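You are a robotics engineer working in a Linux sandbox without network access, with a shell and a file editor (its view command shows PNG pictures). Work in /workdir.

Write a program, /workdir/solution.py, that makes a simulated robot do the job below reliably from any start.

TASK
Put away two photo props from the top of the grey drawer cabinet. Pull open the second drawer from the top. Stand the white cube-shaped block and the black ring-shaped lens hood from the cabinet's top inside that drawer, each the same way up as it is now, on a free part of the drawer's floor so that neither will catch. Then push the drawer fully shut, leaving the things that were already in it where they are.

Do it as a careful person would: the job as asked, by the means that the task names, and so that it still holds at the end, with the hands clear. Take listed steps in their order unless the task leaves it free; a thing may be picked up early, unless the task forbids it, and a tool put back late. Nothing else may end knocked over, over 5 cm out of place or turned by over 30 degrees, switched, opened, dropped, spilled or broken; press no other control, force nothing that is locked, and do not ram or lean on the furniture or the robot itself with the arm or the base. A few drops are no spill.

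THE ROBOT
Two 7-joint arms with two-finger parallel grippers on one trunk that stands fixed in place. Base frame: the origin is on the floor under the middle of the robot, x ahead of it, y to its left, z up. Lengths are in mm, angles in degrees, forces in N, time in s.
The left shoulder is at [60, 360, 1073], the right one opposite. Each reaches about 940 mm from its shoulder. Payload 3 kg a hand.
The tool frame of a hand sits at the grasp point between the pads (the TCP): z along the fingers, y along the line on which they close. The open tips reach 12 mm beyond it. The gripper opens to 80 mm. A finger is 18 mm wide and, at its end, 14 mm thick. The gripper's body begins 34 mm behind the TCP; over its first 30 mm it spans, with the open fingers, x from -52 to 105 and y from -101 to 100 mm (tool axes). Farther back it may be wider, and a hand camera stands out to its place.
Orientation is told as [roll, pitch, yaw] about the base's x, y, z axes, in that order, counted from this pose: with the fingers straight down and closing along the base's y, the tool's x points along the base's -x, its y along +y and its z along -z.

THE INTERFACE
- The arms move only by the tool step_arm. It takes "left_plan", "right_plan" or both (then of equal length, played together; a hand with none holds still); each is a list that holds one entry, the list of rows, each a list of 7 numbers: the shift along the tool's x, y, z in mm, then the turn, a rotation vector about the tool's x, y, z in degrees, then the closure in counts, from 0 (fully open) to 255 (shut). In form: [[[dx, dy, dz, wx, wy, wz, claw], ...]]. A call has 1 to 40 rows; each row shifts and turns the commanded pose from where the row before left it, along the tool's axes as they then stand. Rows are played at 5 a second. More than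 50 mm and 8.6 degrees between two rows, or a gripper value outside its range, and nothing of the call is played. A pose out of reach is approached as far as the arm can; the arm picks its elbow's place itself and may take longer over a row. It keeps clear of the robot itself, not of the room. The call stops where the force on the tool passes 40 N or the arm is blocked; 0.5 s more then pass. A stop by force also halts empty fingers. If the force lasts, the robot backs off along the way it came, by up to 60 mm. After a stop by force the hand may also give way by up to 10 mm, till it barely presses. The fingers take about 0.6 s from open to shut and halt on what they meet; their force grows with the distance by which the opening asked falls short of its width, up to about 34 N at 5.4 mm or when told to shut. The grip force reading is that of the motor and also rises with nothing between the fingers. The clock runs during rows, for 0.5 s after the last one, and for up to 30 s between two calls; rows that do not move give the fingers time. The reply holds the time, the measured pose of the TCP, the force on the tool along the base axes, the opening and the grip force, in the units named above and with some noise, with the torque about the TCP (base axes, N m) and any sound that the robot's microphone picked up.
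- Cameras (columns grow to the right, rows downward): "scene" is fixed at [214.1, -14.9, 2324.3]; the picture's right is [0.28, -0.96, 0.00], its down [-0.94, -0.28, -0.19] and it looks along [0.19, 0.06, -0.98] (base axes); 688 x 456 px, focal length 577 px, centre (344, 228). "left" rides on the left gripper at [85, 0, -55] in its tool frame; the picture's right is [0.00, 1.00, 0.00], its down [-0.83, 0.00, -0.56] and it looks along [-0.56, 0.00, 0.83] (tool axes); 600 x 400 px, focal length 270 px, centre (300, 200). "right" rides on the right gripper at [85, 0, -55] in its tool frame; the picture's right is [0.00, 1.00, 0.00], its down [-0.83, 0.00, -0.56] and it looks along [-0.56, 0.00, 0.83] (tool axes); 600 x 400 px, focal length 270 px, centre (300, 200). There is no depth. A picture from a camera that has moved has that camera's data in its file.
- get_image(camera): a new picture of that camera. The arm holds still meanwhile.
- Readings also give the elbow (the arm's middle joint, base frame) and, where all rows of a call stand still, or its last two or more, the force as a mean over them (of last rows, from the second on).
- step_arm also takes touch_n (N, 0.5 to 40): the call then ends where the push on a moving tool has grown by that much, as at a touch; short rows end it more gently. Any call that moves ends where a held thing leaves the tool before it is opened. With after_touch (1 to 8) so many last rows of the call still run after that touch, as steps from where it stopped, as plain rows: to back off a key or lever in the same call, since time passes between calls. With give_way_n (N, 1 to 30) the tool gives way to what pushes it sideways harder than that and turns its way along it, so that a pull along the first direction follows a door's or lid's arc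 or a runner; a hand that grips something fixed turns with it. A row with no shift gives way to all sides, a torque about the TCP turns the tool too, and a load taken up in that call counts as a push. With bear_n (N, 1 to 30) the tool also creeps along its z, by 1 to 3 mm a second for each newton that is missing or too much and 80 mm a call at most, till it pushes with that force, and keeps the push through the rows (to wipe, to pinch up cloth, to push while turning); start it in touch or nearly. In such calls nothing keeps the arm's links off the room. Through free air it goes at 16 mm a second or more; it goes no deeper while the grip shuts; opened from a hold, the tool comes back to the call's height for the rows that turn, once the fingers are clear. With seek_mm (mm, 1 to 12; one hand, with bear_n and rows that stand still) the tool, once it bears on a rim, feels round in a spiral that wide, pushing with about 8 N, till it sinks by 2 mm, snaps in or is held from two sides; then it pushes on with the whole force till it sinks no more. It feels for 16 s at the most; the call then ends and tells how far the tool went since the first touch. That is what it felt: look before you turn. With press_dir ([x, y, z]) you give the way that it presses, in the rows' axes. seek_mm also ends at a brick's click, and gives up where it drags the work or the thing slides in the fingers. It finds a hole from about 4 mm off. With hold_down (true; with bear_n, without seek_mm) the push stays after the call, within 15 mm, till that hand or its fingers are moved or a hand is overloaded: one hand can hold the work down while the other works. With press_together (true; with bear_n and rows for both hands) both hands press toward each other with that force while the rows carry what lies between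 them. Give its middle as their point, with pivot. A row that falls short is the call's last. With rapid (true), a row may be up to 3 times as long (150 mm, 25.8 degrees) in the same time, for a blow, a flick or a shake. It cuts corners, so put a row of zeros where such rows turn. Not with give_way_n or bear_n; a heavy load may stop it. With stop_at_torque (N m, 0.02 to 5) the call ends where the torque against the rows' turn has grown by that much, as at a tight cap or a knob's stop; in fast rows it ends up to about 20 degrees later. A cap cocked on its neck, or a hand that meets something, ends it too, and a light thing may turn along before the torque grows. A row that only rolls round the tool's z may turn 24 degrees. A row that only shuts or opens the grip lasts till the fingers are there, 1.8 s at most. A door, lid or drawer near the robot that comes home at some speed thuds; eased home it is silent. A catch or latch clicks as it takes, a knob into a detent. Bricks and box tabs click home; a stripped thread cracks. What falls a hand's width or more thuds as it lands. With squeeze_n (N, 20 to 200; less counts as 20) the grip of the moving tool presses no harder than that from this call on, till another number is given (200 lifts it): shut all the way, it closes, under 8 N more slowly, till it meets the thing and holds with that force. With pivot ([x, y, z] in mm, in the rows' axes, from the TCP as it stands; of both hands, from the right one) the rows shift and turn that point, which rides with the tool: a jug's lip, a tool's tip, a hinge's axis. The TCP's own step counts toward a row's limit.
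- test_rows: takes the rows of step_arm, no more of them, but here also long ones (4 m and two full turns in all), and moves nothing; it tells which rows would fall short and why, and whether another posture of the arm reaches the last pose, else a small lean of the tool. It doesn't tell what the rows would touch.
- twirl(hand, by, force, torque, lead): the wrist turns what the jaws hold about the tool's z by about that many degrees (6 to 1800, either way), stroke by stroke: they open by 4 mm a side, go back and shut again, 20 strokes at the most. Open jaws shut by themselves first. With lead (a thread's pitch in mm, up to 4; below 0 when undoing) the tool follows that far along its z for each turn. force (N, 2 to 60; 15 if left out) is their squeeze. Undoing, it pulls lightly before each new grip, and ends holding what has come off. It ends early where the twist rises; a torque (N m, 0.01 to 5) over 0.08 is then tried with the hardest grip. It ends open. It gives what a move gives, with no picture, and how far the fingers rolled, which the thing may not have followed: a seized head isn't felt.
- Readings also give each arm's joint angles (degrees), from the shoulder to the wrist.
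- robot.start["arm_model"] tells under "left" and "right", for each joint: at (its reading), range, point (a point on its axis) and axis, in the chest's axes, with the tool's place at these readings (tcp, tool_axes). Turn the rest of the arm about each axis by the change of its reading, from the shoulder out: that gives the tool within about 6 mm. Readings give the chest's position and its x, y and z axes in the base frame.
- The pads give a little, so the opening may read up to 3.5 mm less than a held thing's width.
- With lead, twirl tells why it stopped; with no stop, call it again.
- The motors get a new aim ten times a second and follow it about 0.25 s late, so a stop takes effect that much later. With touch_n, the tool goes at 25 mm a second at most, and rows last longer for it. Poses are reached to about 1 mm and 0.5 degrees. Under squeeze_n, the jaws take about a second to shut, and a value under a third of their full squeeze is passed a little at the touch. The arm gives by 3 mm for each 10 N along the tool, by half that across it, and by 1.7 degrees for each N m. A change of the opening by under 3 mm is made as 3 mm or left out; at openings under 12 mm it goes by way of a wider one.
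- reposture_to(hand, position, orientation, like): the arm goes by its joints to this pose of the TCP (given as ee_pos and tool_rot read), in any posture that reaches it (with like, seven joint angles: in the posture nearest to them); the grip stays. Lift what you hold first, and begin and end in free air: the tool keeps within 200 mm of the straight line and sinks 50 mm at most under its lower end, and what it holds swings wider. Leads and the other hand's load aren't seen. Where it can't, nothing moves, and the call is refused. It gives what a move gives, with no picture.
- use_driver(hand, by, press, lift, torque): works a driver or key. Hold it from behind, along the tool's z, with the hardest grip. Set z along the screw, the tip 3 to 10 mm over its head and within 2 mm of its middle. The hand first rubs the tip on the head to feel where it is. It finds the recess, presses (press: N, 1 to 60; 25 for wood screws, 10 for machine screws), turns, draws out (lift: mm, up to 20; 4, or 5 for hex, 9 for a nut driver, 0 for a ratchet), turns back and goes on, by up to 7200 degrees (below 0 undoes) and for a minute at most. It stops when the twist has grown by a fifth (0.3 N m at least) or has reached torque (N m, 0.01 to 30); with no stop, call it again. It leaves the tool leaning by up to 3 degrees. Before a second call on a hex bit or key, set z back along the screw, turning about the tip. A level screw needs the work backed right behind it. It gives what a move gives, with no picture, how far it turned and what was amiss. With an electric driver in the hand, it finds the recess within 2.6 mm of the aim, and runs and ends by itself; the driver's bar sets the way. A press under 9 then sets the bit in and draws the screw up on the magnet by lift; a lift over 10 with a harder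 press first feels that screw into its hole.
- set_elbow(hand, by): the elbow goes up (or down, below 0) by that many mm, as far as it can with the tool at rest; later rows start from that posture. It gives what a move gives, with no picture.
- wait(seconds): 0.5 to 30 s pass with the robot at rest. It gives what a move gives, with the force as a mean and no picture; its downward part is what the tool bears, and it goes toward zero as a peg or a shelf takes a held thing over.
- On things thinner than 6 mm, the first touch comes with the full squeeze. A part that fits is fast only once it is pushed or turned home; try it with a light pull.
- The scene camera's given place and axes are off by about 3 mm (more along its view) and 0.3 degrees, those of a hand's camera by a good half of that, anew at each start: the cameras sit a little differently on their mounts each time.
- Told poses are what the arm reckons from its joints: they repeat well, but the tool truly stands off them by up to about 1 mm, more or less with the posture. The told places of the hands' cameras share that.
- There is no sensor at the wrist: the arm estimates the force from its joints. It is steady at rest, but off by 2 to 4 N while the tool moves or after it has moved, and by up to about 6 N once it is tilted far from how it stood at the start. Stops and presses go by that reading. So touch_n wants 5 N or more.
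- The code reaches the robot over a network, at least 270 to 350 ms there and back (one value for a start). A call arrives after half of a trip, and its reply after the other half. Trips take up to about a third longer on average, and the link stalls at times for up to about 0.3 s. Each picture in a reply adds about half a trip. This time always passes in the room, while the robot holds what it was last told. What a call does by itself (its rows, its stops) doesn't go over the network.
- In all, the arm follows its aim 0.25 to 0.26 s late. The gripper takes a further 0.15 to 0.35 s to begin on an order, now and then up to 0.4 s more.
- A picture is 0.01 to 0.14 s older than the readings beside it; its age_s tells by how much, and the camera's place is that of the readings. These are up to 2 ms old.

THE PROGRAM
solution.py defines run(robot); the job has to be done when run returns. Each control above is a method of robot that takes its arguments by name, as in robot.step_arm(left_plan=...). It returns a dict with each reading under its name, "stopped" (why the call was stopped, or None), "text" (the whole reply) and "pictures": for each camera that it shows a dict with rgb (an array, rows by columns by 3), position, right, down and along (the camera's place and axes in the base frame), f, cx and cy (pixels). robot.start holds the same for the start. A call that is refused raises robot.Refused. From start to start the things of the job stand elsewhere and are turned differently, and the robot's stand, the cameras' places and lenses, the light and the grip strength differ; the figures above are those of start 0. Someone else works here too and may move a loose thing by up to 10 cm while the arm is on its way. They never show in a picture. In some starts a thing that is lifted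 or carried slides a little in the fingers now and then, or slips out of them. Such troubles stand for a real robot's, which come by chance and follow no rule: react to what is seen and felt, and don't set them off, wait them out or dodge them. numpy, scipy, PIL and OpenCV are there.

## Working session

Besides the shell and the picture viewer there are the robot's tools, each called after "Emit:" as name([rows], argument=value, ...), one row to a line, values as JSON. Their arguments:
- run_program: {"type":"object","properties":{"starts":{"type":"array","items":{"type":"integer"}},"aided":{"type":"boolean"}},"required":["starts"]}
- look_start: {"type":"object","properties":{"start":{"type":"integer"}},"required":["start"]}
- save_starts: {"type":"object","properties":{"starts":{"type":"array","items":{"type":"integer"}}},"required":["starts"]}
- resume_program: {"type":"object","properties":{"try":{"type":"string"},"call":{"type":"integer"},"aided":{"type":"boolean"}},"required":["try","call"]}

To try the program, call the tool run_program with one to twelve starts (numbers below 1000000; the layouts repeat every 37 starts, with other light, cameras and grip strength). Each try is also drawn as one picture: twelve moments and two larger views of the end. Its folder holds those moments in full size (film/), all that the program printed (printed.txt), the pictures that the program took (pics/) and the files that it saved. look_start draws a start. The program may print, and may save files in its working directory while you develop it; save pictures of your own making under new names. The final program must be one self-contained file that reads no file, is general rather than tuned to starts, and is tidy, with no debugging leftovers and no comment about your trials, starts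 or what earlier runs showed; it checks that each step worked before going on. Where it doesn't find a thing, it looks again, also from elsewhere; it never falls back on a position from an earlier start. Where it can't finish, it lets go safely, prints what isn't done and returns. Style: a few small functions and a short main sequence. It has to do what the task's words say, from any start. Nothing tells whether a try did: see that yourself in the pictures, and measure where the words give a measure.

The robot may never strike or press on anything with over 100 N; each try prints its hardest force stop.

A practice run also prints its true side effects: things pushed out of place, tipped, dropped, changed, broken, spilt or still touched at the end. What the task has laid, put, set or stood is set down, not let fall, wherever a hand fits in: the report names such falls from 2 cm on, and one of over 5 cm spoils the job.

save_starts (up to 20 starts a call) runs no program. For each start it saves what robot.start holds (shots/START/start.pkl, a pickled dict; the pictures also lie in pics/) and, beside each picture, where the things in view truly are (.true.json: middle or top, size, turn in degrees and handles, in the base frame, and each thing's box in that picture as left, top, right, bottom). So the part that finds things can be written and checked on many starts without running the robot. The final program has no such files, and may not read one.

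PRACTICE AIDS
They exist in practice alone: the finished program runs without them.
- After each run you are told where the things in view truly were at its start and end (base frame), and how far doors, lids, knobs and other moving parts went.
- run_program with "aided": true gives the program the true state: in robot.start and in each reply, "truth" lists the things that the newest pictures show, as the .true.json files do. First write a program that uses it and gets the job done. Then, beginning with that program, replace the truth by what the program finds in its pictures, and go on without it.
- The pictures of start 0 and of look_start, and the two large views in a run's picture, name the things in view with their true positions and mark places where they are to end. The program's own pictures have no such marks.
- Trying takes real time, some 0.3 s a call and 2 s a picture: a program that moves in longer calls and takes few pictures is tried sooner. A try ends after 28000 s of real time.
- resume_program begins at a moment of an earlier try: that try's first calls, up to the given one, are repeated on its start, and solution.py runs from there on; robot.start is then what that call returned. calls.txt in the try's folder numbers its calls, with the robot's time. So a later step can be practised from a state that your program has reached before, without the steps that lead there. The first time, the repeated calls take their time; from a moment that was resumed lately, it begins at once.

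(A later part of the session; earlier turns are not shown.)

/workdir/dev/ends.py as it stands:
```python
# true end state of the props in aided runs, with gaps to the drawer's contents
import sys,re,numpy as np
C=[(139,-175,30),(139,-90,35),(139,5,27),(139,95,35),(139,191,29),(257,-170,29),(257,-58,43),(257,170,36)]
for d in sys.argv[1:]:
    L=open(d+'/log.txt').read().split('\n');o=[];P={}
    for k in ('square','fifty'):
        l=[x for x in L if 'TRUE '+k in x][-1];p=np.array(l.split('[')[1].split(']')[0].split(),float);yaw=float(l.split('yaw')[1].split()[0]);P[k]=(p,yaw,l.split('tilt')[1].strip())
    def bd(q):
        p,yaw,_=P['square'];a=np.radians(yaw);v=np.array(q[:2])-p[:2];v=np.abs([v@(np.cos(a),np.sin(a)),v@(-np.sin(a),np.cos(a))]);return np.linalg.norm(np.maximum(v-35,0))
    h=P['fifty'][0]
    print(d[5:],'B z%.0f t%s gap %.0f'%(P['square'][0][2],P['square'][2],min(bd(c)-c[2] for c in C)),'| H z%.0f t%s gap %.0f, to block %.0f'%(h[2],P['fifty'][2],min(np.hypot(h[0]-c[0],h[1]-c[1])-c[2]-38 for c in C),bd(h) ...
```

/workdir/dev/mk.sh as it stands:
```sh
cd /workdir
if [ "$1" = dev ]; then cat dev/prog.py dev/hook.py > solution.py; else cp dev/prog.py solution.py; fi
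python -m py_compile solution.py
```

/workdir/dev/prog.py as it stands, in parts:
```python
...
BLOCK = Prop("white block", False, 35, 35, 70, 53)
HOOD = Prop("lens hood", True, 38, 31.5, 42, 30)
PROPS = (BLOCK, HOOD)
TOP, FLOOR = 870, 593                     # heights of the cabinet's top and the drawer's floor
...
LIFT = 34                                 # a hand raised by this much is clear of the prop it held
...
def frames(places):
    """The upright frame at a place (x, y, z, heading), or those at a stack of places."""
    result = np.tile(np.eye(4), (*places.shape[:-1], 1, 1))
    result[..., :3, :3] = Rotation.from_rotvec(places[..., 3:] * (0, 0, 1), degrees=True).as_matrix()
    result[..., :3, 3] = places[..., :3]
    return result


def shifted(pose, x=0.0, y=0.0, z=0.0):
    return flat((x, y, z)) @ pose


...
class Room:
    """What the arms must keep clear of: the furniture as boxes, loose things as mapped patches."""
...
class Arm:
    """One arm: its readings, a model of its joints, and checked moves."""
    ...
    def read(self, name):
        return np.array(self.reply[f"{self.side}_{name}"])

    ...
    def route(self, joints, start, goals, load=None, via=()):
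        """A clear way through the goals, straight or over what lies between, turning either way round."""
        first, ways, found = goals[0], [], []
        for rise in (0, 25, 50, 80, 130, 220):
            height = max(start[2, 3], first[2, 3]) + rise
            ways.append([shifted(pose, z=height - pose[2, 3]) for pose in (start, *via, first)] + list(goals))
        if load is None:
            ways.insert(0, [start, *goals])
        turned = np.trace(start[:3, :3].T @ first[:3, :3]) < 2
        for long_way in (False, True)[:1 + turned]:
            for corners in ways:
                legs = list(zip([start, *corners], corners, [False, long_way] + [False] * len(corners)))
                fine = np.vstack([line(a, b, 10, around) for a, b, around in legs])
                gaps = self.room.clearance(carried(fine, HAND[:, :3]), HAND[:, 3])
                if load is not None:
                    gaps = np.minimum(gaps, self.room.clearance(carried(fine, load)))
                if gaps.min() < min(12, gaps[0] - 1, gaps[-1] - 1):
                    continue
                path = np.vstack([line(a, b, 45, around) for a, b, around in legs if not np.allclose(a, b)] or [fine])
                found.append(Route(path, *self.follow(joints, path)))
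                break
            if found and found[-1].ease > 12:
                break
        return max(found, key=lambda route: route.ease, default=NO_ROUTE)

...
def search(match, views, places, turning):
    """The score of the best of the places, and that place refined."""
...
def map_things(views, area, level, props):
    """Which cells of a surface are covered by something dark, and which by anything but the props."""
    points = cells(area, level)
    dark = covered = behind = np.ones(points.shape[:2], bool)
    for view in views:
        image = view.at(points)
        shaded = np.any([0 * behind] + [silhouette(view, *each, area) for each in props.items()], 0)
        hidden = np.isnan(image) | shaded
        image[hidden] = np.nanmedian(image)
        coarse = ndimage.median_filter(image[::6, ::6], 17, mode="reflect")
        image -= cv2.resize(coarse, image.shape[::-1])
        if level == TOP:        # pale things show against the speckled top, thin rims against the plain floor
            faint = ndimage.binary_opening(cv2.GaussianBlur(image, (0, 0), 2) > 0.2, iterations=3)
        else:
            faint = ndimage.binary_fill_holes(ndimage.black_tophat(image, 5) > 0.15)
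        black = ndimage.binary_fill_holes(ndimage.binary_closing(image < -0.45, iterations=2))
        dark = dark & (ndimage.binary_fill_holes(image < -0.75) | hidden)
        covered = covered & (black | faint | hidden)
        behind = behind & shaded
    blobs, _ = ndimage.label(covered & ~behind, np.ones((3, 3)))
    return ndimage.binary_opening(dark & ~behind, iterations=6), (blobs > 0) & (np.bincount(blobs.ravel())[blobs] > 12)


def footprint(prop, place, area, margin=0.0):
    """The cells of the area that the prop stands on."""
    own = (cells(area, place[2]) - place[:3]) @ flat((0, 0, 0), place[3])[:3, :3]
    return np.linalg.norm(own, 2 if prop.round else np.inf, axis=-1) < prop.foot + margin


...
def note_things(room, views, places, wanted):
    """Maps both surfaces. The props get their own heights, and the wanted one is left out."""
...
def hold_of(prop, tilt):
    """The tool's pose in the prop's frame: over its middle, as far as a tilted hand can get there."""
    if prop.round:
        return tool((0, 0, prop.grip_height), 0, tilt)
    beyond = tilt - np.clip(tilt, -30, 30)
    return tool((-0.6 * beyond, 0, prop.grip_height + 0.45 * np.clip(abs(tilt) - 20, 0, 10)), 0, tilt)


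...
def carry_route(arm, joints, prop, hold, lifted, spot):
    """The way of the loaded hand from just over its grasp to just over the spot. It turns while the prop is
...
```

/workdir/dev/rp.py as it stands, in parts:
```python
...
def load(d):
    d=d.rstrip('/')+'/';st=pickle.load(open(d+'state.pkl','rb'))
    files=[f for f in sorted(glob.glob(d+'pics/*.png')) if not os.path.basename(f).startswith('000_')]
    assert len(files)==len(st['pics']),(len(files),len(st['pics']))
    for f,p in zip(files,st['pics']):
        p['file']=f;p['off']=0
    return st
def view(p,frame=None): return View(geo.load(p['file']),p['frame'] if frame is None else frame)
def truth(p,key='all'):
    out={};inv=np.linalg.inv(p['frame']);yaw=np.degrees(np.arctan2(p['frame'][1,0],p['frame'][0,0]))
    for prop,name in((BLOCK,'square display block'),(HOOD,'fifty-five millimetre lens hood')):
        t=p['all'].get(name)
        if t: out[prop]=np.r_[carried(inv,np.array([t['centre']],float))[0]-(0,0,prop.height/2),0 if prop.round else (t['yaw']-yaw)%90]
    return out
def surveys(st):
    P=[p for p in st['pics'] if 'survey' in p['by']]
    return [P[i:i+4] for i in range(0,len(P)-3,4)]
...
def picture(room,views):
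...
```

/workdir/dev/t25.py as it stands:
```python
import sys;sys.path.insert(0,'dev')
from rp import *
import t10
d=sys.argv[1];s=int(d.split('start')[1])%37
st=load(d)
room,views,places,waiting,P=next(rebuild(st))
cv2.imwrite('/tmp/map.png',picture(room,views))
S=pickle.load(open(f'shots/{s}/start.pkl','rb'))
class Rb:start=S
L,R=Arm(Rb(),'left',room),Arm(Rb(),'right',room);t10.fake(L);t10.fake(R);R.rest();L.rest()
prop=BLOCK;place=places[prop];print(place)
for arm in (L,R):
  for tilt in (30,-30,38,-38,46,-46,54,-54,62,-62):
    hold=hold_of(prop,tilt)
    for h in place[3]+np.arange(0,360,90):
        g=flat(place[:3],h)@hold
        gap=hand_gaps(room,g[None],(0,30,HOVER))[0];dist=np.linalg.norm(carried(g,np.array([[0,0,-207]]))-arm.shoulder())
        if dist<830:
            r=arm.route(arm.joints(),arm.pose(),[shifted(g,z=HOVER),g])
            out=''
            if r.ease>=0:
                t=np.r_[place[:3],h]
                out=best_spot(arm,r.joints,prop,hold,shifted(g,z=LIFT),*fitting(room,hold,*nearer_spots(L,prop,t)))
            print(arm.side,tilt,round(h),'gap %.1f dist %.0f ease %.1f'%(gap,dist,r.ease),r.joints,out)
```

View /tmp/map.png

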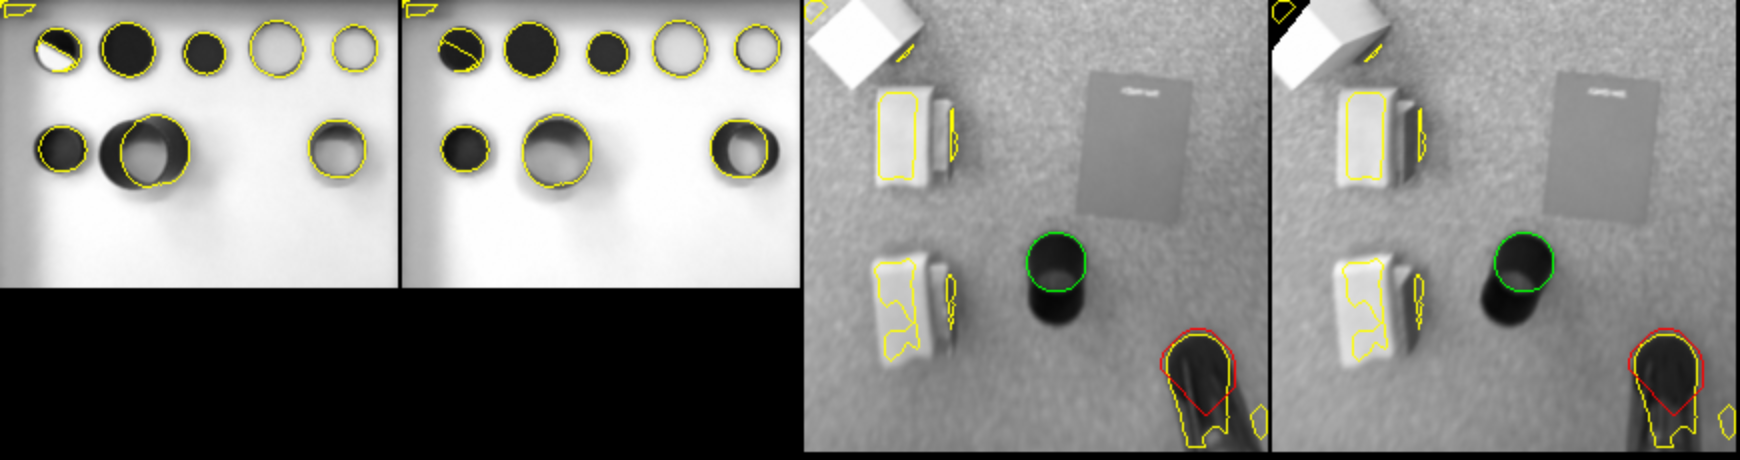

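```bash
cd /workdir && cat > dev/t35.py <<'E'
# how high were the carries?
import sys,re;sys.path.insert(0,'dev')
from rp import *
import t10
for d in sys.argv[1:]:
    try: st=load(d)
    except Exception as e: continue
    s=int(d.split('start')[1])%37;S=pickle.load(open(f'shots/{s}/start.pkl','rb'))
    class Rb:start=S
    text=open(d+'/log.txt').read().split('> survey')[1:];out=[]
    room=Room()
    for P,t in zip(surveys(st),text):
        m=re.search(r'> take Plan\(m=\S+ (\w+) tilt=(\S+) place=\[(.*?)\] spot=\[(.*?)\]\) (.*)',t)
        if not m: continue
        room.frame=P[0]['frame'];room.pulled=P[0]['pulled']
        V=[view(p) for p in P];views={FLOOR:V[:2],TOP:V[2:]}
        fp=re.search(r'< find_props \{(.*)\}',t).group(1)
        places={p:np.array(re.search(p.name+r':\[(.*?)\]',fp).group(1).split(),float) for p in PROPS if p.name in fp}
        prop=BLOCK if 'block' in m.group(5) else HOOD
        note_things(room,views,places,prop)
        la=re.search(r'< look_again \[(.*?)\]',t)
        if not la: continue
        place=np.array(la.group(1).split(),float);spot=np.array(m.group(4).split(),float);hold=hold_of(prop,float(m.group(2)))
        A=Arm(Rb(),m.group(1),room);A.follow=lambda j,p:(j,20.)
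        lifted=shifted(frames(place)@hold,z=LIFT)
        r=carry_route(A,np.zeros(7),prop,hold,lifted,spot)
        rise=r.path[:,2,3].max()-lifted[2,3] if r.path is not None else -1
        out.append('%s(%.0f,%.0f)>%s +%.0f'%(prop.name[0],*place[:2],'D' if spot[2]<700 else 'T',rise))
    print(d[5:],' | '.join(out))
E
python dev/t35.py runs/028* runs/022* runs/019*
```

```text
028_start1002 w(41,-126)>D +0 | l(195,-13)>D +0
028_start1004 w(42,39)>D +0 | w(57,97)>D +0 | l(346,54)>D +0
028_start1025 w(244,-30)>D +0 | l(414,92)>T +0 | l(305,156)>D +0
028_start1026 w(146,-27)>D +0 | w(148,-25)>D +0 | l(384,61)>D +0
028_start1027 w(53,-156)>T +50 | w(78,3)>D +0 | l(283,-13)>D +0
028_start1028 w(49,134)>D +0 | w(61,129)>D +0 | l(278,2)>D +0
028_start1029 w(58,68)>D +0 | l(336,-9)>D +0
028_start1030 w(41,-187)>T +25
028_start1032 w(177,-11)>D +0 | l(353,27)>D +0
028_start1033 w(36,24)>D +0 | l(337,106)>D +0
028_start1034 w(188,-16)>D +0 | l(422,16)>T +0 | l(231,54)>D +0
028_start1035 w(46,-208)>T +50 | w(80,104)>D +0 | l(77,-28)>D +0
022_start124 w(135,-266)>T +50 | w(257,7)>D +50 | l(143,-12)>D +0
022_start156 w(48,75)>D +0 | l(411,56)>D +0
022_start230 w(48,74)>D +0 | l(411,55)>D +0
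022_start537 w(86,-9)>D +0 | l(286,-26)>D +0 | l(286,-28)>D +0
022_start610 w(58,-189)>T +50 | w(80,79)>D +50 | l(204,-42)>D +0
022_start640 w(52,114)>D +0 | l(293,-7)>D +0
022_start711 w(48,74)>D +0 | l(410,55)>D +0
022_start761 w(68,-165)>D +0 | l(436,-26)>T +0 | l(330,32)>D +0
022_start785 w(49,74)>D +0 | l(412,54)>D +0
022_start802 w(184,-253)>T +50 | w(78,5)>D +0 | l(427,20)>D +0
022_start83 w(167,-24)>D +0 | l(356,47)>D +0
022_start94 w(65,-22)>D +0 | l(292,3)>D +0
019_start113 w(120,-11)>D +0 | l(283,-7)>D +0
019_start151 w(42,-126)>D +0 | l(197,-12)>D +0
019_start189 w(50,132)>D +50 | l(49,-74)>D +0
019_start227 w(42,38)>D +0 | l(348,52)>D +0
019_start265 w(53,123)>D +0 | l(419,-16)>D +0
019_start303 w(281,-30)>D +0 | l(340,138)>D +0
019_start342 w(167,-23)>D +0 | l(356,47)>D +0
019_start37 w(43,199)>D +0 | l(361,20)>D +0
019_start380 w(44,-132)>D +0 | l(361,139)>D +0
019_start419 w(59,-11)>D +0 | l(450,48)>T +130 | l(306,106)>D +0
019_start457 w(132,-268)>T +50 | w(132,-266)>T +50 | w(239,30)>D +50 | l(142,-13)>D +0
019_start75 w(58,-178)>D +50 | l(432,8)>D +0
```

```bash
cd /workdir && python - <<'E'
s=open('dev/prog.py').read()
def rep(a,b):
    global s
    assert s.count(a)==1,(s.count(a),a)
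    s=s.replace(a,b)
rep('''    return ndimage.binary_opening(dark & ~behind, iterations=6), (blobs > 0) & (np.bincount(blobs.ravel())[blobs] > 12)
''','''    shadow = footprint(BLOCK, props[BLOCK], area, 25) if BLOCK in props else blobs < 0
    sizes = np.bincount(blobs.ravel(), ~shadow.ravel())     # specks and the block's own shadow are no things
    return ndimage.binary_opening(dark & ~behind, iterations=6), (blobs > 0) & (sizes[blobs] > 12)
''')
open('dev/prog.py','w').write(s)
E
python dev/t35.py runs/028_start10{27,30,35} runs/022_start{124,610,802} runs/019_start{189,419,457,75}
cat > dev/t36.py <<'E'
import sys;sys.path.insert(0,'dev')
from rp import *
ims=[]
for d in sys.argv[1:]:
    st=load(d);P=surveys(st)[0];room=Room();room.frame=P[0]['frame'];room.pulled=P[0]['pulled']
    V=[view(p) for p in P];views={FLOOR:V[:2],TOP:V[2:]}
    T=truth(P[3])
    for v in T.values(): v[2]=TOP
    note_things(room,views,T,BLOCK)
    ims.append(cv2.resize(picture(room,views)[:150,402:636],None,fx=1.9,fy=1.9))
while len(ims)%4: ims.append(ims[0]*0)
cv2.imwrite('/tmp/map.png',np.vstack([np.hstack(ims[i:i+4]) for i in range(0,len(ims),4)]))
E
python dev/t36.py runs/028_start10{27,30,35} runs/022_start{124,610,802} runs/019_start{189,75}
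```

```text
028_start1027 w(53,-156)>T +50 | w(78,3)>D +0 | l(283,-13)>D +0
028_start1030 w(41,-187)>T +0
028_start1035 w(46,-208)>T +50 | w(80,104)>D +0 | l(77,-28)>D +0
022_start124 w(135,-266)>T +50 | w(257,7)>D +50 | l(143,-12)>D +0
022_start610 w(58,-189)>T +50 | w(80,79)>D +0 | l(204,-42)>D +0
022_start802 w(184,-253)>T +50 | w(78,5)>D +0 | l(427,20)>D +0
019_start189 w(50,132)>D +50 | l(49,-74)>D +0
019_start419 w(59,-11)>D +0 | l(450,48)>T +130 | l(306,106)>D +0
019_start457 w(132,-268)>T +50 | w(132,-266)>T +50 | w(239,30)>D +50 | l(142,-13)>D +0
019_start75 w(58,-178)>D +50 | l(432,8)>D +0
```

View /tmp/map.png

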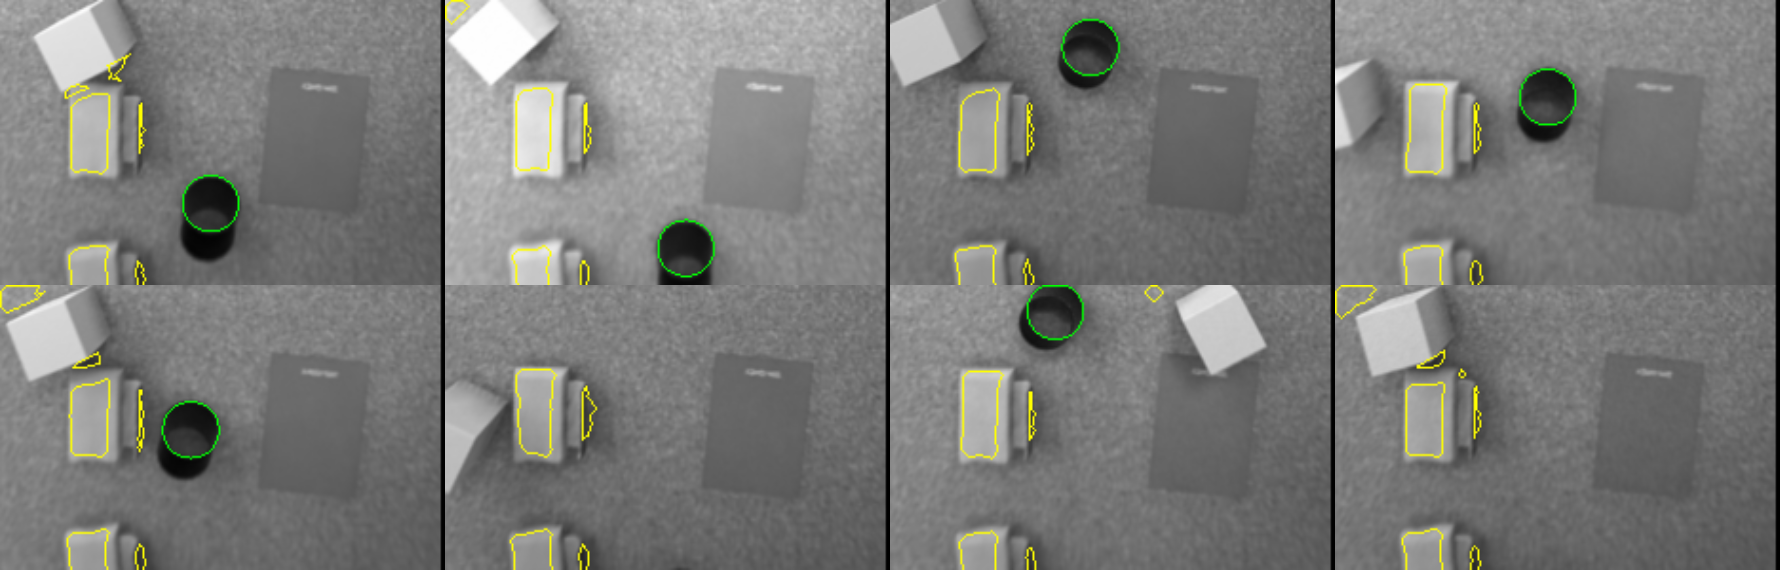

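```bash
cd /workdir && sed -i 's/for rise in (0, 25, 50, 80, 130, 220):/for rise in (0, 16, 33, 55, 85, 130, 220):/' dev/prog.py && python dev/t35.py runs/028_start10{27,30,35} runs/022_start{124,610,802} runs/019_start{189,419,75}; cat runs/*/printed.txt | cut -c1-70 | sed 's/[0-9]\+/N/g' | sort | uniq -c | sort -rn | head -14; grep -l "no longer" runs/*/printed.txt | tr '\n' ' '; cp dev/prog.py dev/prog_v9.py; sh dev/mk.sh dev
```

```text
028_start1027 w(53,-156)>T +33 | w(78,3)>D +0 | l(283,-13)>D +0
028_start1030 w(41,-187)>T +0
028_start1035 w(46,-208)>T +33 | w(80,104)>D +0 | l(77,-28)>D +0
022_start124 w(135,-266)>T +33 | w(257,7)>D +33 | l(143,-12)>D +0
022_start610 w(58,-189)>T +33 | w(80,79)>D +0 | l(204,-42)>D +0
022_start802 w(184,-253)>T +33 | w(78,5)>D +0 | l(427,20)>D +0
019_start189 w(50,132)>D +33 | l(49,-74)>D +0
019_start419 w(59,-11)>D +0 | l(450,48)>T +130 | l(306,106)>D +0
019_start75 w(58,-178)>D +33 | l(432,8)>D +0
   2106 
    900  
     16 white block: it slipped out of the fingers
     11 lens hood: it slipped out of the fingers
      8 N (N.N, N.N) True (N.N, N.N) True (N.N, N.N) (array([N., N
      7 white block: it is no longer where it was seen
      7 go t N.N [N.N, -N.N, N.N] [N.N, N.N, -N.N] F [N.N, N.N, -N.N] 
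      7 EXC Trouble('it is out of reach')
      6 drawer: stopped in row N (left hand): the force on the tool changed by
      5 go t N.N [N.N, N.N, N.N] [N.N, N.N, -N.N] F [N.N, N.N, -N.N] 
      5 Not done: standing the props in it, shutting the drawer, drawing the h
      5 N N [ N.N  N.N -N.N] left hand would fall short: row N, N, N, N
      5 N (N.N, N.N) True (N.N, N.N) True (N.N, N.N) (array([N., N.
      5     err [-N.N -N.N  N.N] [ N.N -N.N  N.N]
runs/010_start0/printed.txt runs/011_start12/printed.txt runs/016_start13/printed.txt runs/021_start124/printed.txt runs/021_start41/printed.txt runs/021_start87/printed.txt runs/021_start94/printed.txt 
```

Emit:
run_program(starts=[2029,2026,2034,2011,2016,2019,2022,2002,2007,2013,2018,2023], aided=true)

```text
start 2029: the program ran to its end; ended at 248 s after 98 calls; force stops 0; side effects: none; picture: runs/029_start2029/film.png
truly, at the start (base frame, mm): second gear cabinet drawer middle [876.0, 311.0, 609.0], slid to 0.0 (shut 0.0, open 445.0); square display block middle [876.0, 43.0, 905.0], turned 88.0 degrees; fifty-five millimetre lens hood middle [936.0, 405.0, 891.0], turned -35.0 degrees; grey card middle [767.0, 371.0, 871.0], turned -51.0 degrees
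truly, at the end (base frame, mm): second gear cabinet drawer middle [876.0, 311.0, 609.0], slid to 0.0 (shut 0.0, open 445.0)
truly, parts that move: second gear cabinet drawer slides from 0 (shut) to 445 (open) mm: 0 at the start, 0 to 398 on the way, 0 at the end; top gear cabinet drawer slides from 0 (shut) to 445 (open) mm: 0 at the start, 0 to 0 on the way, 0 at the end; third gear cabinet drawer slides from 0 (shut) to 445 (open) mm: 0 at the start, 0 to 0 on the way, 0 at the end; bottom gear cabinet drawer slides from 0 (shut) to 445 (open) mm: 0 at the start, 0 to 0 on the way, 0 at the end

start 2026: the program ran to its end; ended at 305 s after 121 calls; force stops 0; side effects: none; picture: runs/029_start2026/film.png
truly, at the start (base frame, mm): second gear cabinet drawer middle [876.0, 240.0, 609.0], slid to 0.0 (shut 0.0, open 445.0); square display block middle [861.0, 1.0, 905.0], turned -18.0 degrees; fifty-five millimetre lens hood middle [923.0, 265.0, 891.0], turned -142.0 degrees; grey card middle [767.0, 301.0, 871.0], turned -51.0 degrees; pen middle [882.0, 529.0, 945.0], turned 46.0 degrees; pencil middle [911.0, 517.0, 959.0], turned 105.0 degrees; pen middle [874.0, 554.0, 945.0], turned -16.0 degrees
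truly, at the end (base frame, mm): second gear cabinet drawer middle [876.0, 240.0, 609.0], slid to 0.0 (shut 0.0, open 445.0)
truly, parts that move: second gear cabinet drawer slides from 0 (shut) to 445 (open) mm: 0 at the start, 0 to 398.1 on the way, 0 at the end; top gear cabinet drawer slides from 0 (shut) to 445 (open) mm: 0 at the start, 0 to 0 on the way, 0 at the end; third gear cabinet drawer slides from 0 (shut) to 445 (open) mm: 0 at the start, 0 to 0 on the way, 0 at the end; bottom gear cabinet drawer slides from 0 (shut) to 445 (open) mm: 0 at the start, 0 to 0 on the way, 0 at the end

start 2034: the program ran to its end; ended at 250 s after 98 calls; force stops 0; side effects: none; picture: runs/029_start2034/film.png
truly, at the start (base frame, mm): second gear cabinet drawer middle [841.0, 346.0, 609.0], slid to 0.0 (shut 0.0, open 445.0); square display block middle [858.0, 69.0, 905.0], turned -110.0 degrees; fifty-five millimetre lens hood middle [751.0, 217.0, 891.0], turned -128.0 degrees; grey card middle [732.0, 407.0, 871.0], turned -51.0 degrees
truly, at the end (base frame, mm): second gear cabinet drawer middle [841.0, 346.0, 609.0], slid to -0.0 (shut 0.0, open 445.0)
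truly, parts that move: second gear cabinet drawer slides from 0 (shut) to 445 (open) mm: 0 at the start, 0 to 396 on the way, -0 at the end; top gear cabinet drawer slides from 0 (shut) to 445 (open) mm: 0 at the start, 0 to 0 on the way, 0 at the end; third gear cabinet drawer slides from 0 (shut) to 445 (open) mm: 0 at the start, 0 to 0 on the way, 0 at the end; bottom gear cabinet drawer slides from 0 (shut) to 445 (open) mm: 0 at the start, 0 to 0 on the way, 0 at the end

start 2011: the program ran to its end; ended at 159 s after 63 calls; force stops 1, the hardest at 40 N; side effects: none; picture: runs/029_start2011/film.png
truly, at the start (base frame, mm): second gear cabinet drawer middle [805.0, 310.0, 609.0], slid to 0.0 (shut 0.0, open 445.0); square display block middle [923.0, 54.0, 905.0], turned -119.0 degrees; fifty-five millimetre lens hood middle [751.0, 238.0, 891.0], turned 71.0 degrees; grey card middle [697.0, 371.0, 871.0], turned -51.0 degrees
truly, at the end (base frame, mm): second gear cabinet drawer middle [524.0, 29.0, 609.0], slid to 397.8 (shut 0.0, open 445.0); square display block middle [923.0, 54.0, 905.0], turned -119.0 degrees; second gear cabinet drawer inside top [569.0, 74.0, 593.0], turned -45.0 degrees; fifty-five millimetre lens hood middle [751.0, 238.0, 891.0], turned 71.0 degrees; grey card middle [697.0, 371.0, 871.0], turned -51.0 degrees
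truly, parts that move: second gear cabinet drawer slides from 0 (shut) to 445 (open) mm: 0 at the start, 0 to 397.8 on the way, 397.8 at the end; top gear cabinet drawer slides from 0 (shut) to 445 (open) mm: 0 at the start, 0 to 0 on the way, 0 at the end; third gear cabinet drawer slides from 0 (shut) to 445 (open) mm: 0 at the start, 0 to 0 on the way, 0 at the end; bottom gear cabinet drawer slides from 0 (shut) to 445 (open) mm: 0 at the start, 0 to 0 on the way, 0 at the end
Not done: standing the props in it, shutting the drawer, drawing the hand back (the white block cannot be moved there)

start 2016: the program ran to its end; ended at 316 s after 121 calls; force stops 0; side effects: none; picture: runs/029_start2016/film.png
truly, at the start (base frame, mm): second gear cabinet drawer middle [841.0, 275.0, 609.0], slid to 0.0 (shut 0.0, open 445.0); square display block middle [853.0, 19.0, 905.0], turned -23.0 degrees; fifty-five millimetre lens hood middle [851.0, 226.0, 891.0], turned -47.0 degrees; grey card middle [732.0, 336.0, 871.0], turned -51.0 degrees
truly, at the end (base frame, mm): second gear cabinet drawer middle [841.0, 275.0, 609.0], slid to -0.0 (shut 0.0, open 445.0)
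truly, parts that move: second gear cabinet drawer slides from 0 (shut) to 445 (open) mm: 0 at the start, 0 to 397.9 on the way, -0 at the end; top gear cabinet drawer slides from 0 (shut) to 445 (open) mm: 0 at the start, 0 to 0 on the way, 0 at the end; third gear cabinet drawer slides from 0 (shut) to 445 (open) mm: 0 at the start, 0 to 0 on the way, 0 at the end; bottom gear cabinet drawer slides from 0 (shut) to 445 (open) mm: 0 at the start, 0 to 0 on the way, 0 at the end

start 2019: the program ran to its end; ended at 238 s after 98 calls; force stops 0; side effects: none; picture: runs/029_start2019/film.png
truly, at the start (base frame, mm): second gear cabinet drawer middle [770.0, 275.0, 609.0], slid to 0.0 (shut 0.0, open 445.0); square display block middle [771.0, 43.0, 905.0], turned 47.0 degrees; fifty-five millimetre lens hood middle [933.0, 401.0, 891.0], turned -123.0 degrees; grey card middle [661.0, 336.0, 871.0], turned -51.0 degrees; boxed flash middle [414.0, 739.0, 1177.0], turned -42.0 degrees; pen middle [775.0, 564.0, 945.0], turned 46.0 degrees; pencil middle [804.0, 553.0, 959.0], turned 105.0 degrees
truly, at the end (base frame, mm): second gear cabinet drawer middle [770.0, 275.0, 609.0], slid to 0.0 (shut 0.0, open 445.0)
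truly, parts that move: second gear cabinet drawer slides from 0 (shut) to 445 (open) mm: 0 at the start, 0 to 349.6 on the way, 0 at the end; top gear cabinet drawer slides from 0 (shut) to 445 (open) mm: 0 at the start, 0 to 0 on the way, 0 at the end; third gear cabinet drawer slides from 0 (shut) to 445 (open) mm: 0 at the start, 0 to 0 on the way, 0 at the end; bottom gear cabinet drawer slides from 0 (shut) to 445 (open) mm: 0 at the start, 0 to 0 on the way, 0 at the end

start 2022: the program ran to its end; ended at 252 s after 98 calls; force stops 0; side effects: none; picture: runs/029_start2022/film.png
truly, at the start (base frame, mm): second gear cabinet drawer middle [841.0, 275.0, 609.0], slid to 0.0 (shut 0.0, open 445.0); square display block middle [620.0, 258.0, 905.0], turned -132.0 degrees; fifty-five millimetre lens hood middle [829.0, 251.0, 891.0], turned -92.0 degrees; grey card middle [732.0, 336.0, 871.0], turned -51.0 degrees
truly, at the end (base frame, mm): second gear cabinet drawer middle [841.0, 275.0, 609.0], slid to 0.0 (shut 0.0, open 445.0)
truly, parts that move: second gear cabinet drawer slides from 0 (shut) to 445 (open) mm: 0 at the start, 0 to 400.3 on the way, 0 at the end; top gear cabinet drawer slides from 0 (shut) to 445 (open) mm: 0 at the start, 0 to 0 on the way, 0 at the end; third gear cabinet drawer slides from 0 (shut) to 445 (open) mm: 0 at the start, 0 to 0 on the way, 0 at the end; bottom gear cabinet drawer slides from 0 (shut) to 445 (open) mm: 0 at the start, 0 to 0 on the way, 0 at the end

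start 2002: the program ran to its end; ended at 258 s after 98 calls; force stops 0; side effects: none; picture: runs/029_start2002/film.png
truly, at the start (base frame, mm): second gear cabinet drawer middle [841.0, 275.0, 609.0], slid to 0.0 (shut 0.0, open 445.0); square display block middle [620.0, 238.0, 905.0], turned 73.0 degrees; fifty-five millimetre lens hood middle [764.0, 91.0, 891.0], turned -82.0 degrees; grey card middle [732.0, 336.0, 871.0], turned -51.0 degrees
truly, at the end (base frame, mm): second gear cabinet drawer middle [841.0, 275.0, 609.0], slid to -0.0 (shut 0.0, open 445.0)
truly, parts that move: second gear cabinet drawer slides from 0 (shut) to 445 (open) mm: 0 at the start, 0 to 398.4 on the way, -0 at the end; top gear cabinet drawer slides from 0 (shut) to 445 (open) mm: 0 at the start, 0 to 0 on the way, 0 at the end; third gear cabinet drawer slides from 0 (shut) to 445 (open) mm: 0 at the start, 0 to 0 on the way, 0 at the end; bottom gear cabinet drawer slides from 0 (shut) to 445 (open) mm: 0 at the start, 0 to 0 on the way, 0 at the end

start 2007: the program ran to its end; ended at 253 s after 98 calls; force stops 0; side effects: none; picture: runs/029_start2007/film.png
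truly, at the start (base frame, mm): second gear cabinet drawer middle [805.0, 311.0, 609.0], slid to 0.0 (shut 0.0, open 445.0); square display block middle [776.0, 248.0, 905.0], turned -122.0 degrees; fifty-five millimetre lens hood middle [860.0, 431.0, 891.0], turned 122.0 degrees; grey card middle [696.0, 371.0, 871.0], turned -51.0 degrees; boxed flash middle [449.0, 774.0, 1177.0], turned -42.0 degrees; pencil middle [840.0, 588.0, 959.0], turned 105.0 degrees; short spare divider middle [871.0, 169.0, 887.0], turned 52.0 degrees
truly, at the end (base frame, mm): second gear cabinet drawer middle [805.0, 311.0, 609.0], slid to -0.0 (shut 0.0, open 445.0)
truly, parts that move: second gear cabinet drawer slides from 0 (shut) to 445 (open) mm: 0 at the start, 0 to 397.9 on the way, -0 at the end; top gear cabinet drawer slides from 0 (shut) to 445 (open) mm: 0 at the start, 0 to 0 on the way, 0 at the end; third gear cabinet drawer slides from 0 (shut) to 445 (open) mm: 0 at the start, 0 to 0 on the way, 0 at the end; bottom gear cabinet drawer slides from 0 (shut) to 445 (open) mm: 0 at the start, 0 to 0 on the way, 0 at the end

start 2013: the program ran to its end; ended at 234 s after 101 calls; force stops 0; side effects: none; picture: runs/029_start2013/film.png
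truly, at the start (base frame, mm): second gear cabinet drawer middle [805.0, 240.0, 609.0], slid to 0.0 (shut 0.0, open 445.0); square display block middle [535.0, 247.0, 905.0], turned 24.0 degrees; fifty-five millimetre lens hood middle [809.0, 429.0, 891.0], turned 150.0 degrees; grey card middle [696.0, 301.0, 871.0], turned -51.0 degrees; pen middle [811.0, 529.0, 945.0], turned 46.0 degrees; pencil middle [840.0, 517.0, 959.0], turned 105.0 degrees; pen middle [803.0, 555.0, 945.0], turned -16.0 degrees; boxed flash middle [449.0, 704.0, 1177.0], turned -42.0 degrees; pencil middle [823.0, 579.0, 959.0], turned -74.0 degrees; pen middle [858.0, 540.0, 945.0], turned 163.0 degrees; marker pen middle [845.0, 558.0, 941.0], turned -28.0 degrees; short spare divider middle [871.0, 98.0, 887.0], turned 52.0 degrees; pen pot middle [831.0, 548.0, 919.0], turned -135.0 degrees
truly, at the end (base frame, mm): second gear cabinet drawer middle [805.0, 240.0, 609.0], slid to 0.0 (shut 0.0, open 445.0)
truly, parts that move: second gear cabinet drawer slides from 0 (shut) to 445 (open) mm: 0 at the start, 0 to 367.9 on the way, 0 at the end; top gear cabinet drawer slides from 0 (shut) to 445 (open) mm: 0 at the start, 0 to 0 on the way, 0 at the end; third gear cabinet drawer slides from 0 (shut) to 445 (open) mm: 0 at the start, 0 to 0 on the way, 0 at the end; bottom gear cabinet drawer slides from 0 (shut) to 445 (open) mm: 0 at the start, 0 to 0 on the way, 0 at the end

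start 2018: the program ran to its end; ended at 274 s after 118 calls; force stops 0; side effects: none; picture: runs/029_start2018/film.png
truly, at the start (base frame, mm): second gear cabinet drawer middle [770.0, 275.0, 609.0], slid to 0.0 (shut 0.0, open 445.0); square display block middle [667.0, 142.0, 905.0], turned -30.0 degrees; fifty-five millimetre lens hood middle [810.0, 320.0, 891.0], turned -46.0 degrees; grey card middle [661.0, 336.0, 871.0], turned -51.0 degrees; short spare divider middle [836.0, 134.0, 887.0], turned 52.0 degrees
truly, at the end (base frame, mm): second gear cabinet drawer middle [770.0, 275.0, 609.0], slid to -0.0 (shut 0.0, open 445.0)
truly, parts that move: second gear cabinet drawer slides from 0 (shut) to 445 (open) mm: 0 at the start, 0 to 338.8 on the way, -0 at the end; top gear cabinet drawer slides from 0 (shut) to 445 (open) mm: 0 at the start, 0 to 0 on the way, 0 at the end; third gear cabinet drawer slides from 0 (shut) to 445 (open) mm: 0 at the start, 0 to 0 on the way, 0 at the end; bottom gear cabinet drawer slides from 0 (shut) to 445 (open) mm: 0 at the start, 0 to 0 on the way, 0 at the end
white block: it slipped out of the fingers

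start 2023: the program ran to its end; ended at 218 s after 101 calls; force stops 0; side effects: display block tipped; display block was dropped, not set down; square display block was let fall 27 cm into its place; picture: runs/029_start2023/film.png
truly, at the start (base frame, mm): second gear cabinet drawer middle [770.0, 346.0, 609.0], slid to 0.0 (shut 0.0, open 445.0); square display block middle [914.0, 132.0, 905.0], turned -71.0 degrees; fifty-five millimetre lens hood middle [894.0, 496.0, 891.0], turned -87.0 degrees; grey card middle [661.0, 407.0, 871.0], turned -51.0 degrees; pen middle [776.0, 635.0, 945.0], turned 46.0 degrees; pencil middle [805.0, 623.0, 959.0], turned 105.0 degrees; pen middle [768.0, 660.0, 945.0], turned -16.0 degrees; short spare divider middle [836.0, 204.0, 887.0], turned 52.0 degrees; pen middle [823.0, 646.0, 945.0], turned 163.0 degrees; pencil middle [788.0, 685.0, 959.0], turned -74.0 degrees; pen pot middle [796.0, 654.0, 919.0], turned -135.0 degrees; marker pen middle [809.0, 664.0, 941.0], turned -28.0 degrees; top gear cabinet drawer middle [770.0, 346.0, 744.0], slid to 0.0 (shut 0.0, open 445.0)
truly, at the end (base frame, mm): second gear cabinet drawer middle [525.0, 100.0, 609.0], slid to 347.1 (shut 0.0, open 445.0); square display block middle [446.0, 182.0, 628.0], turned 153.0 degrees; second gear cabinet drawer inside top [570.0, 146.0, 593.0], turned -45.0 degrees; fifty-five millimetre lens hood middle [894.0, 496.0, 891.0], turned -87.0 degrees
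truly, parts that move: second gear cabinet drawer slides from 0 (shut) to 445 (open) mm: 0 at the start, 0 to 347.1 on the way, 347.1 at the end; top gear cabinet drawer slides from 0 (shut) to 445 (open) mm: 0 at the start, 0 to 0 on the way, 0 at the end; third gear cabinet drawer slides from 0 (shut) to 445 (open) mm: 0 at the start, 0 to 0 on the way, 0 at the end; bottom gear cabinet drawer slides from 0 (shut) to 445 (open) mm: 0 at the start, 0 to 0 on the way, 0 at the end
white block: it slipped out of the fingers
Not done: standing the props in it, shutting the drawer, drawing the hand back (the white block cannot be moved there)
```

```bash
cd /workdir; python dev/ends.py runs/029* | cut -c1-90; cut -c1-200 runs/029_start2011/log.txt | grep "limit\|plan_move\|find_props {\|reposture.*-13[0-9]\]" | head -12;  cut -c1-200 runs/029_start2011/log.txt | grep -B3 -A3 "limit" | head; echo; cut -c1-200 runs/029_start2023/log.txt | grep "< plan_move\|find_props {\|left the\|TRUE square\|row . (left" | tail -22
```

```text
029_start2002 B z628 t0 gap 27 | H z614 t0 gap 19, to block 25 | 
029_start2007 B z628 t0 gap 22 | H z614 t0 gap 21, to block 38 | 
029_start2011 B z905 t0 gap 17 | H z891 t0 gap -49, to block 171 | Not done: standing the 
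029_start2013 B z628 t0 gap 38 | H z614 t0 gap 20, to block 23 | 
029_start2016 B z628 t0 gap 26 | H z614 t0 gap 21, to block 44 | 
029_start2018 B z628 t0 gap 34 | H z614 t0 gap 12, to block 10 | white block: it slipped o
029_start2019 B z628 t0 gap 29 | H z614 t0 gap 26, to block 9 | 
029_start2022 B z628 t0 gap 27 | H z614 t0 gap 21, to block 24 | 
029_start2023 B z628 t90 gap 173 | H z891 t0 gap 104, to block 462 | white block: it slipp
029_start2026 B z628 t0 gap 26 | H z614 t0 gap 31, to block 23 | 
029_start2029 B z628 t0 gap 25 | H z614 t0 gap 29, to block 23 | 
029_start2034 B z628 t0 gap 25 | H z614 t0 gap 20, to block 23 | 
   < find_props {white block:[ 134.2 -267.9  870.    14.5],lens hood:[142.9 -13.7 870.    0. ]} cpu 2.6
   > plan_move left right white block [ 134.2 -267.9  870.    14.5] lens hood ()
   < plan_move None cpu 1.0
   #37 reposture_to l 0  t 90.0 [ -93.2   28.3 1199.5] F [1.0, 1.5, -1.0] gap 79.6 0.0 q [  81    0  -53   99    0   80 -138]  
   > plan_move left right white block [ 134.2 -267.9  870.    14.5] lens hood ()
   < plan_move None cpu 1.2
   < find_props {white block:[ 132.3 -267.6  870.    15.2],lens hood:[142.8 -14.  870.    0. ]} cpu 2.9
   > plan_move left right white block [ 132.3 -267.6  870.    15.2] lens hood ()
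   < plan_move None cpu 1.2
   #50 reposture_to l 0  t 125.5 [ -93.    28.5 1200.4] F [-0.1, 2.5, -0.3] gap 79.6 0.0 q [  80    0  -53   99    0   81 -138]  
   > plan_move left right white block [ 132.3 -267.6  870.    15.2] lens hood ()
   < plan_move None cpu 1.3

        TRUE square displ [ 180.6 -254.3  905. ] yaw 63.8 tilt 0
        TRUE square displ [ 181.5 -252.2  905. ] yaw 63.8 tilt 0
   < find_props {white block:[ 183.3 -252.7  870.    65.7],lens hood:[428.4  20.6 870.    0. ]} cpu 2.3
   < plan_move Plan(m=73.0 left tilt=-46 place=[ 183.3 -252.7  870.   155.7] spot=[ 80.    5.  870.  185.7]) cpu 1.7
        TRUE square displ [ 81.2   6.2 939. ] yaw 5.8 tilt 0
        TRUE square displ [ 80.5   5.5 905. ] yaw 5.8 tilt 0
   < find_props {white block:[ 82.8   5.2 870.    5.7],lens hood:[428.1  20.2 870.    0. ]} cpu 2.9
   < plan_move Plan(m=108.7 left tilt=10 place=[ 82.8   5.2 870.  275.7] spot=[-58.7  72.  593.   20. ]) cpu 2.0
        TRUE square displ [ 79.8   4.8 905. ] yaw 5.8 tilt 0
     #63 step_arm l 28  t 149.4 [-70.2  72.1 914.9] F [-1.4, -1.0, -0.6] gap 0.0 27.6 q [110  43 -84 138  46  48  58] stopped in row 22 (left hand): the held thing left the tool; the commanded pose is
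        TRUE square displ [-112.9  115.   629. ] yaw 18.8 tilt 90
        TRUE square displ [-112.9  115.   628. ] yaw 17.8 tilt 90
   < find_props {white block:[-113.6  114.1  593.    18.2],lens hood:[428.2  19.8 870.    0. ]} cpu 2.8
   < plan_move None cpu 0.3
   < find_props {white block:[-113.4  115.8  593.    17.8],lens hood:[428.7  19.8 870.    0. ]} cpu 2.8
   < plan_move None cpu 0.2
   < find_props {white block:[-114.1  114.7  593.    18.4],lens hood:[427.1  20.2 870.    0. ]} cpu 2.8
   < plan_move None cpu 0.2
```

```bash
cd /workdir && grep -n "stopped\|passed" runs/029_start2011/log.txt | cut -c1-260; grep -h "< plan_move" runs/022_start124/log.txt runs/019_start457/log.txt | head -5; sed -i 's/for tilt in (30,-30,38,-38,46,-46,54,-54,62,-62):/for tilt in (20,-20,30,-30,38,-38,46,-46,-54,-62):/; s/if dist<830:/if dist<830 and gap>-3:/' dev/t25.py; python dev/t25.py runs/029_start2011; python dev/t36.py runs/029_start2011 runs/022_start124 runs/019_start457 runs/029_start2023
```

```text
42:       #16 step_arm l 2 {'give_way_n': 4, 'squeeze_n': 20} t 35.7 [-110.8   -0.7  627.7] F [-0.6, -0.2, -0.1] gap 11.8 21.7 q [ 66  66 -30 104 -67  23  69] stopped in row 1 (left hand): the force on the tool passed its limit at 40 N (the readings are from a
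   < plan_move Plan(m=34.2 left tilt=46 place=[ 133.5 -265.7  870.   286.1] spot=[255.    5.  870.  256.1]) cpu 1.5
   < plan_move Plan(m=149.8 left tilt=0 place=[256.4   5.5 870.  345.8] spot=[-73.4  42.  593.    0. ]) cpu 7.9
   < plan_move Plan(m=141.9 left tilt=0 place=[141.8 -12.1 870.  270. ] spot=[-175.4   52.   593.   -20. ]) cpu 5.1
   < plan_move Plan(m=5.4 left tilt=38 place=[ 132.3 -263.8  870.   285.9] spot=[255.   30.  870.  285.9]) cpu 1.4
   < plan_move Plan(m=-2.2 left tilt=-38 place=[ 132.7 -265.3  870.   105.3] spot=[255.   30.  870.  105.3]) cpu 1.6
[ 134.2 -267.9  870.    14.5]
left 30 284 gap 11.8 dist 822 ease -1.0 [ 22.9  68.2 -12.1  32.9  20.   50.8 -18. ] 
left -30 104 gap 32.6 dist 822 ease -0.1 [ 45.3  35.1 -36.3  84.1  40.4  50.7 117.1] 
left 38 284 gap 4.9 dist 793 ease -1.0 [ 23.   71.8 -14.4  29.6  26.8  42.8 -21. ] 
left -38 104 gap 22.9 dist 793 ease -1.0 [  11.6   72.8   22.5   29.6  -15.    42.  -190.9] 
left 46 284 gap 3.5 dist 767 ease 12.5 [ 25.8  70.  -13.1  45.5  41.1  22.9 -35.8] (np.float64(30.03970938133068), array([255. ,   5. , 870. , 254.5]))
left -46 104 gap 12.6 dist 767 ease -0.6 [ 31.   35.7 -20.   91.1 -59.4   1.4 -80.4] 
left -54 104 gap 3.9 dist 745 ease -2.7 [  42.4   39.5  -35.6   83.2 -109.3   -0.7  -20.1] 
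right -54 194 gap 32.2 dist 820 ease -1.0 [ 18.2  71.7   4.3  29.   43.2  47.4 109.2] 
right -62 194 gap 33.6 dist 807 ease -1.0 [ 18.7  85.2  15.5  11.9  38.2  39.8 114.8] 
```

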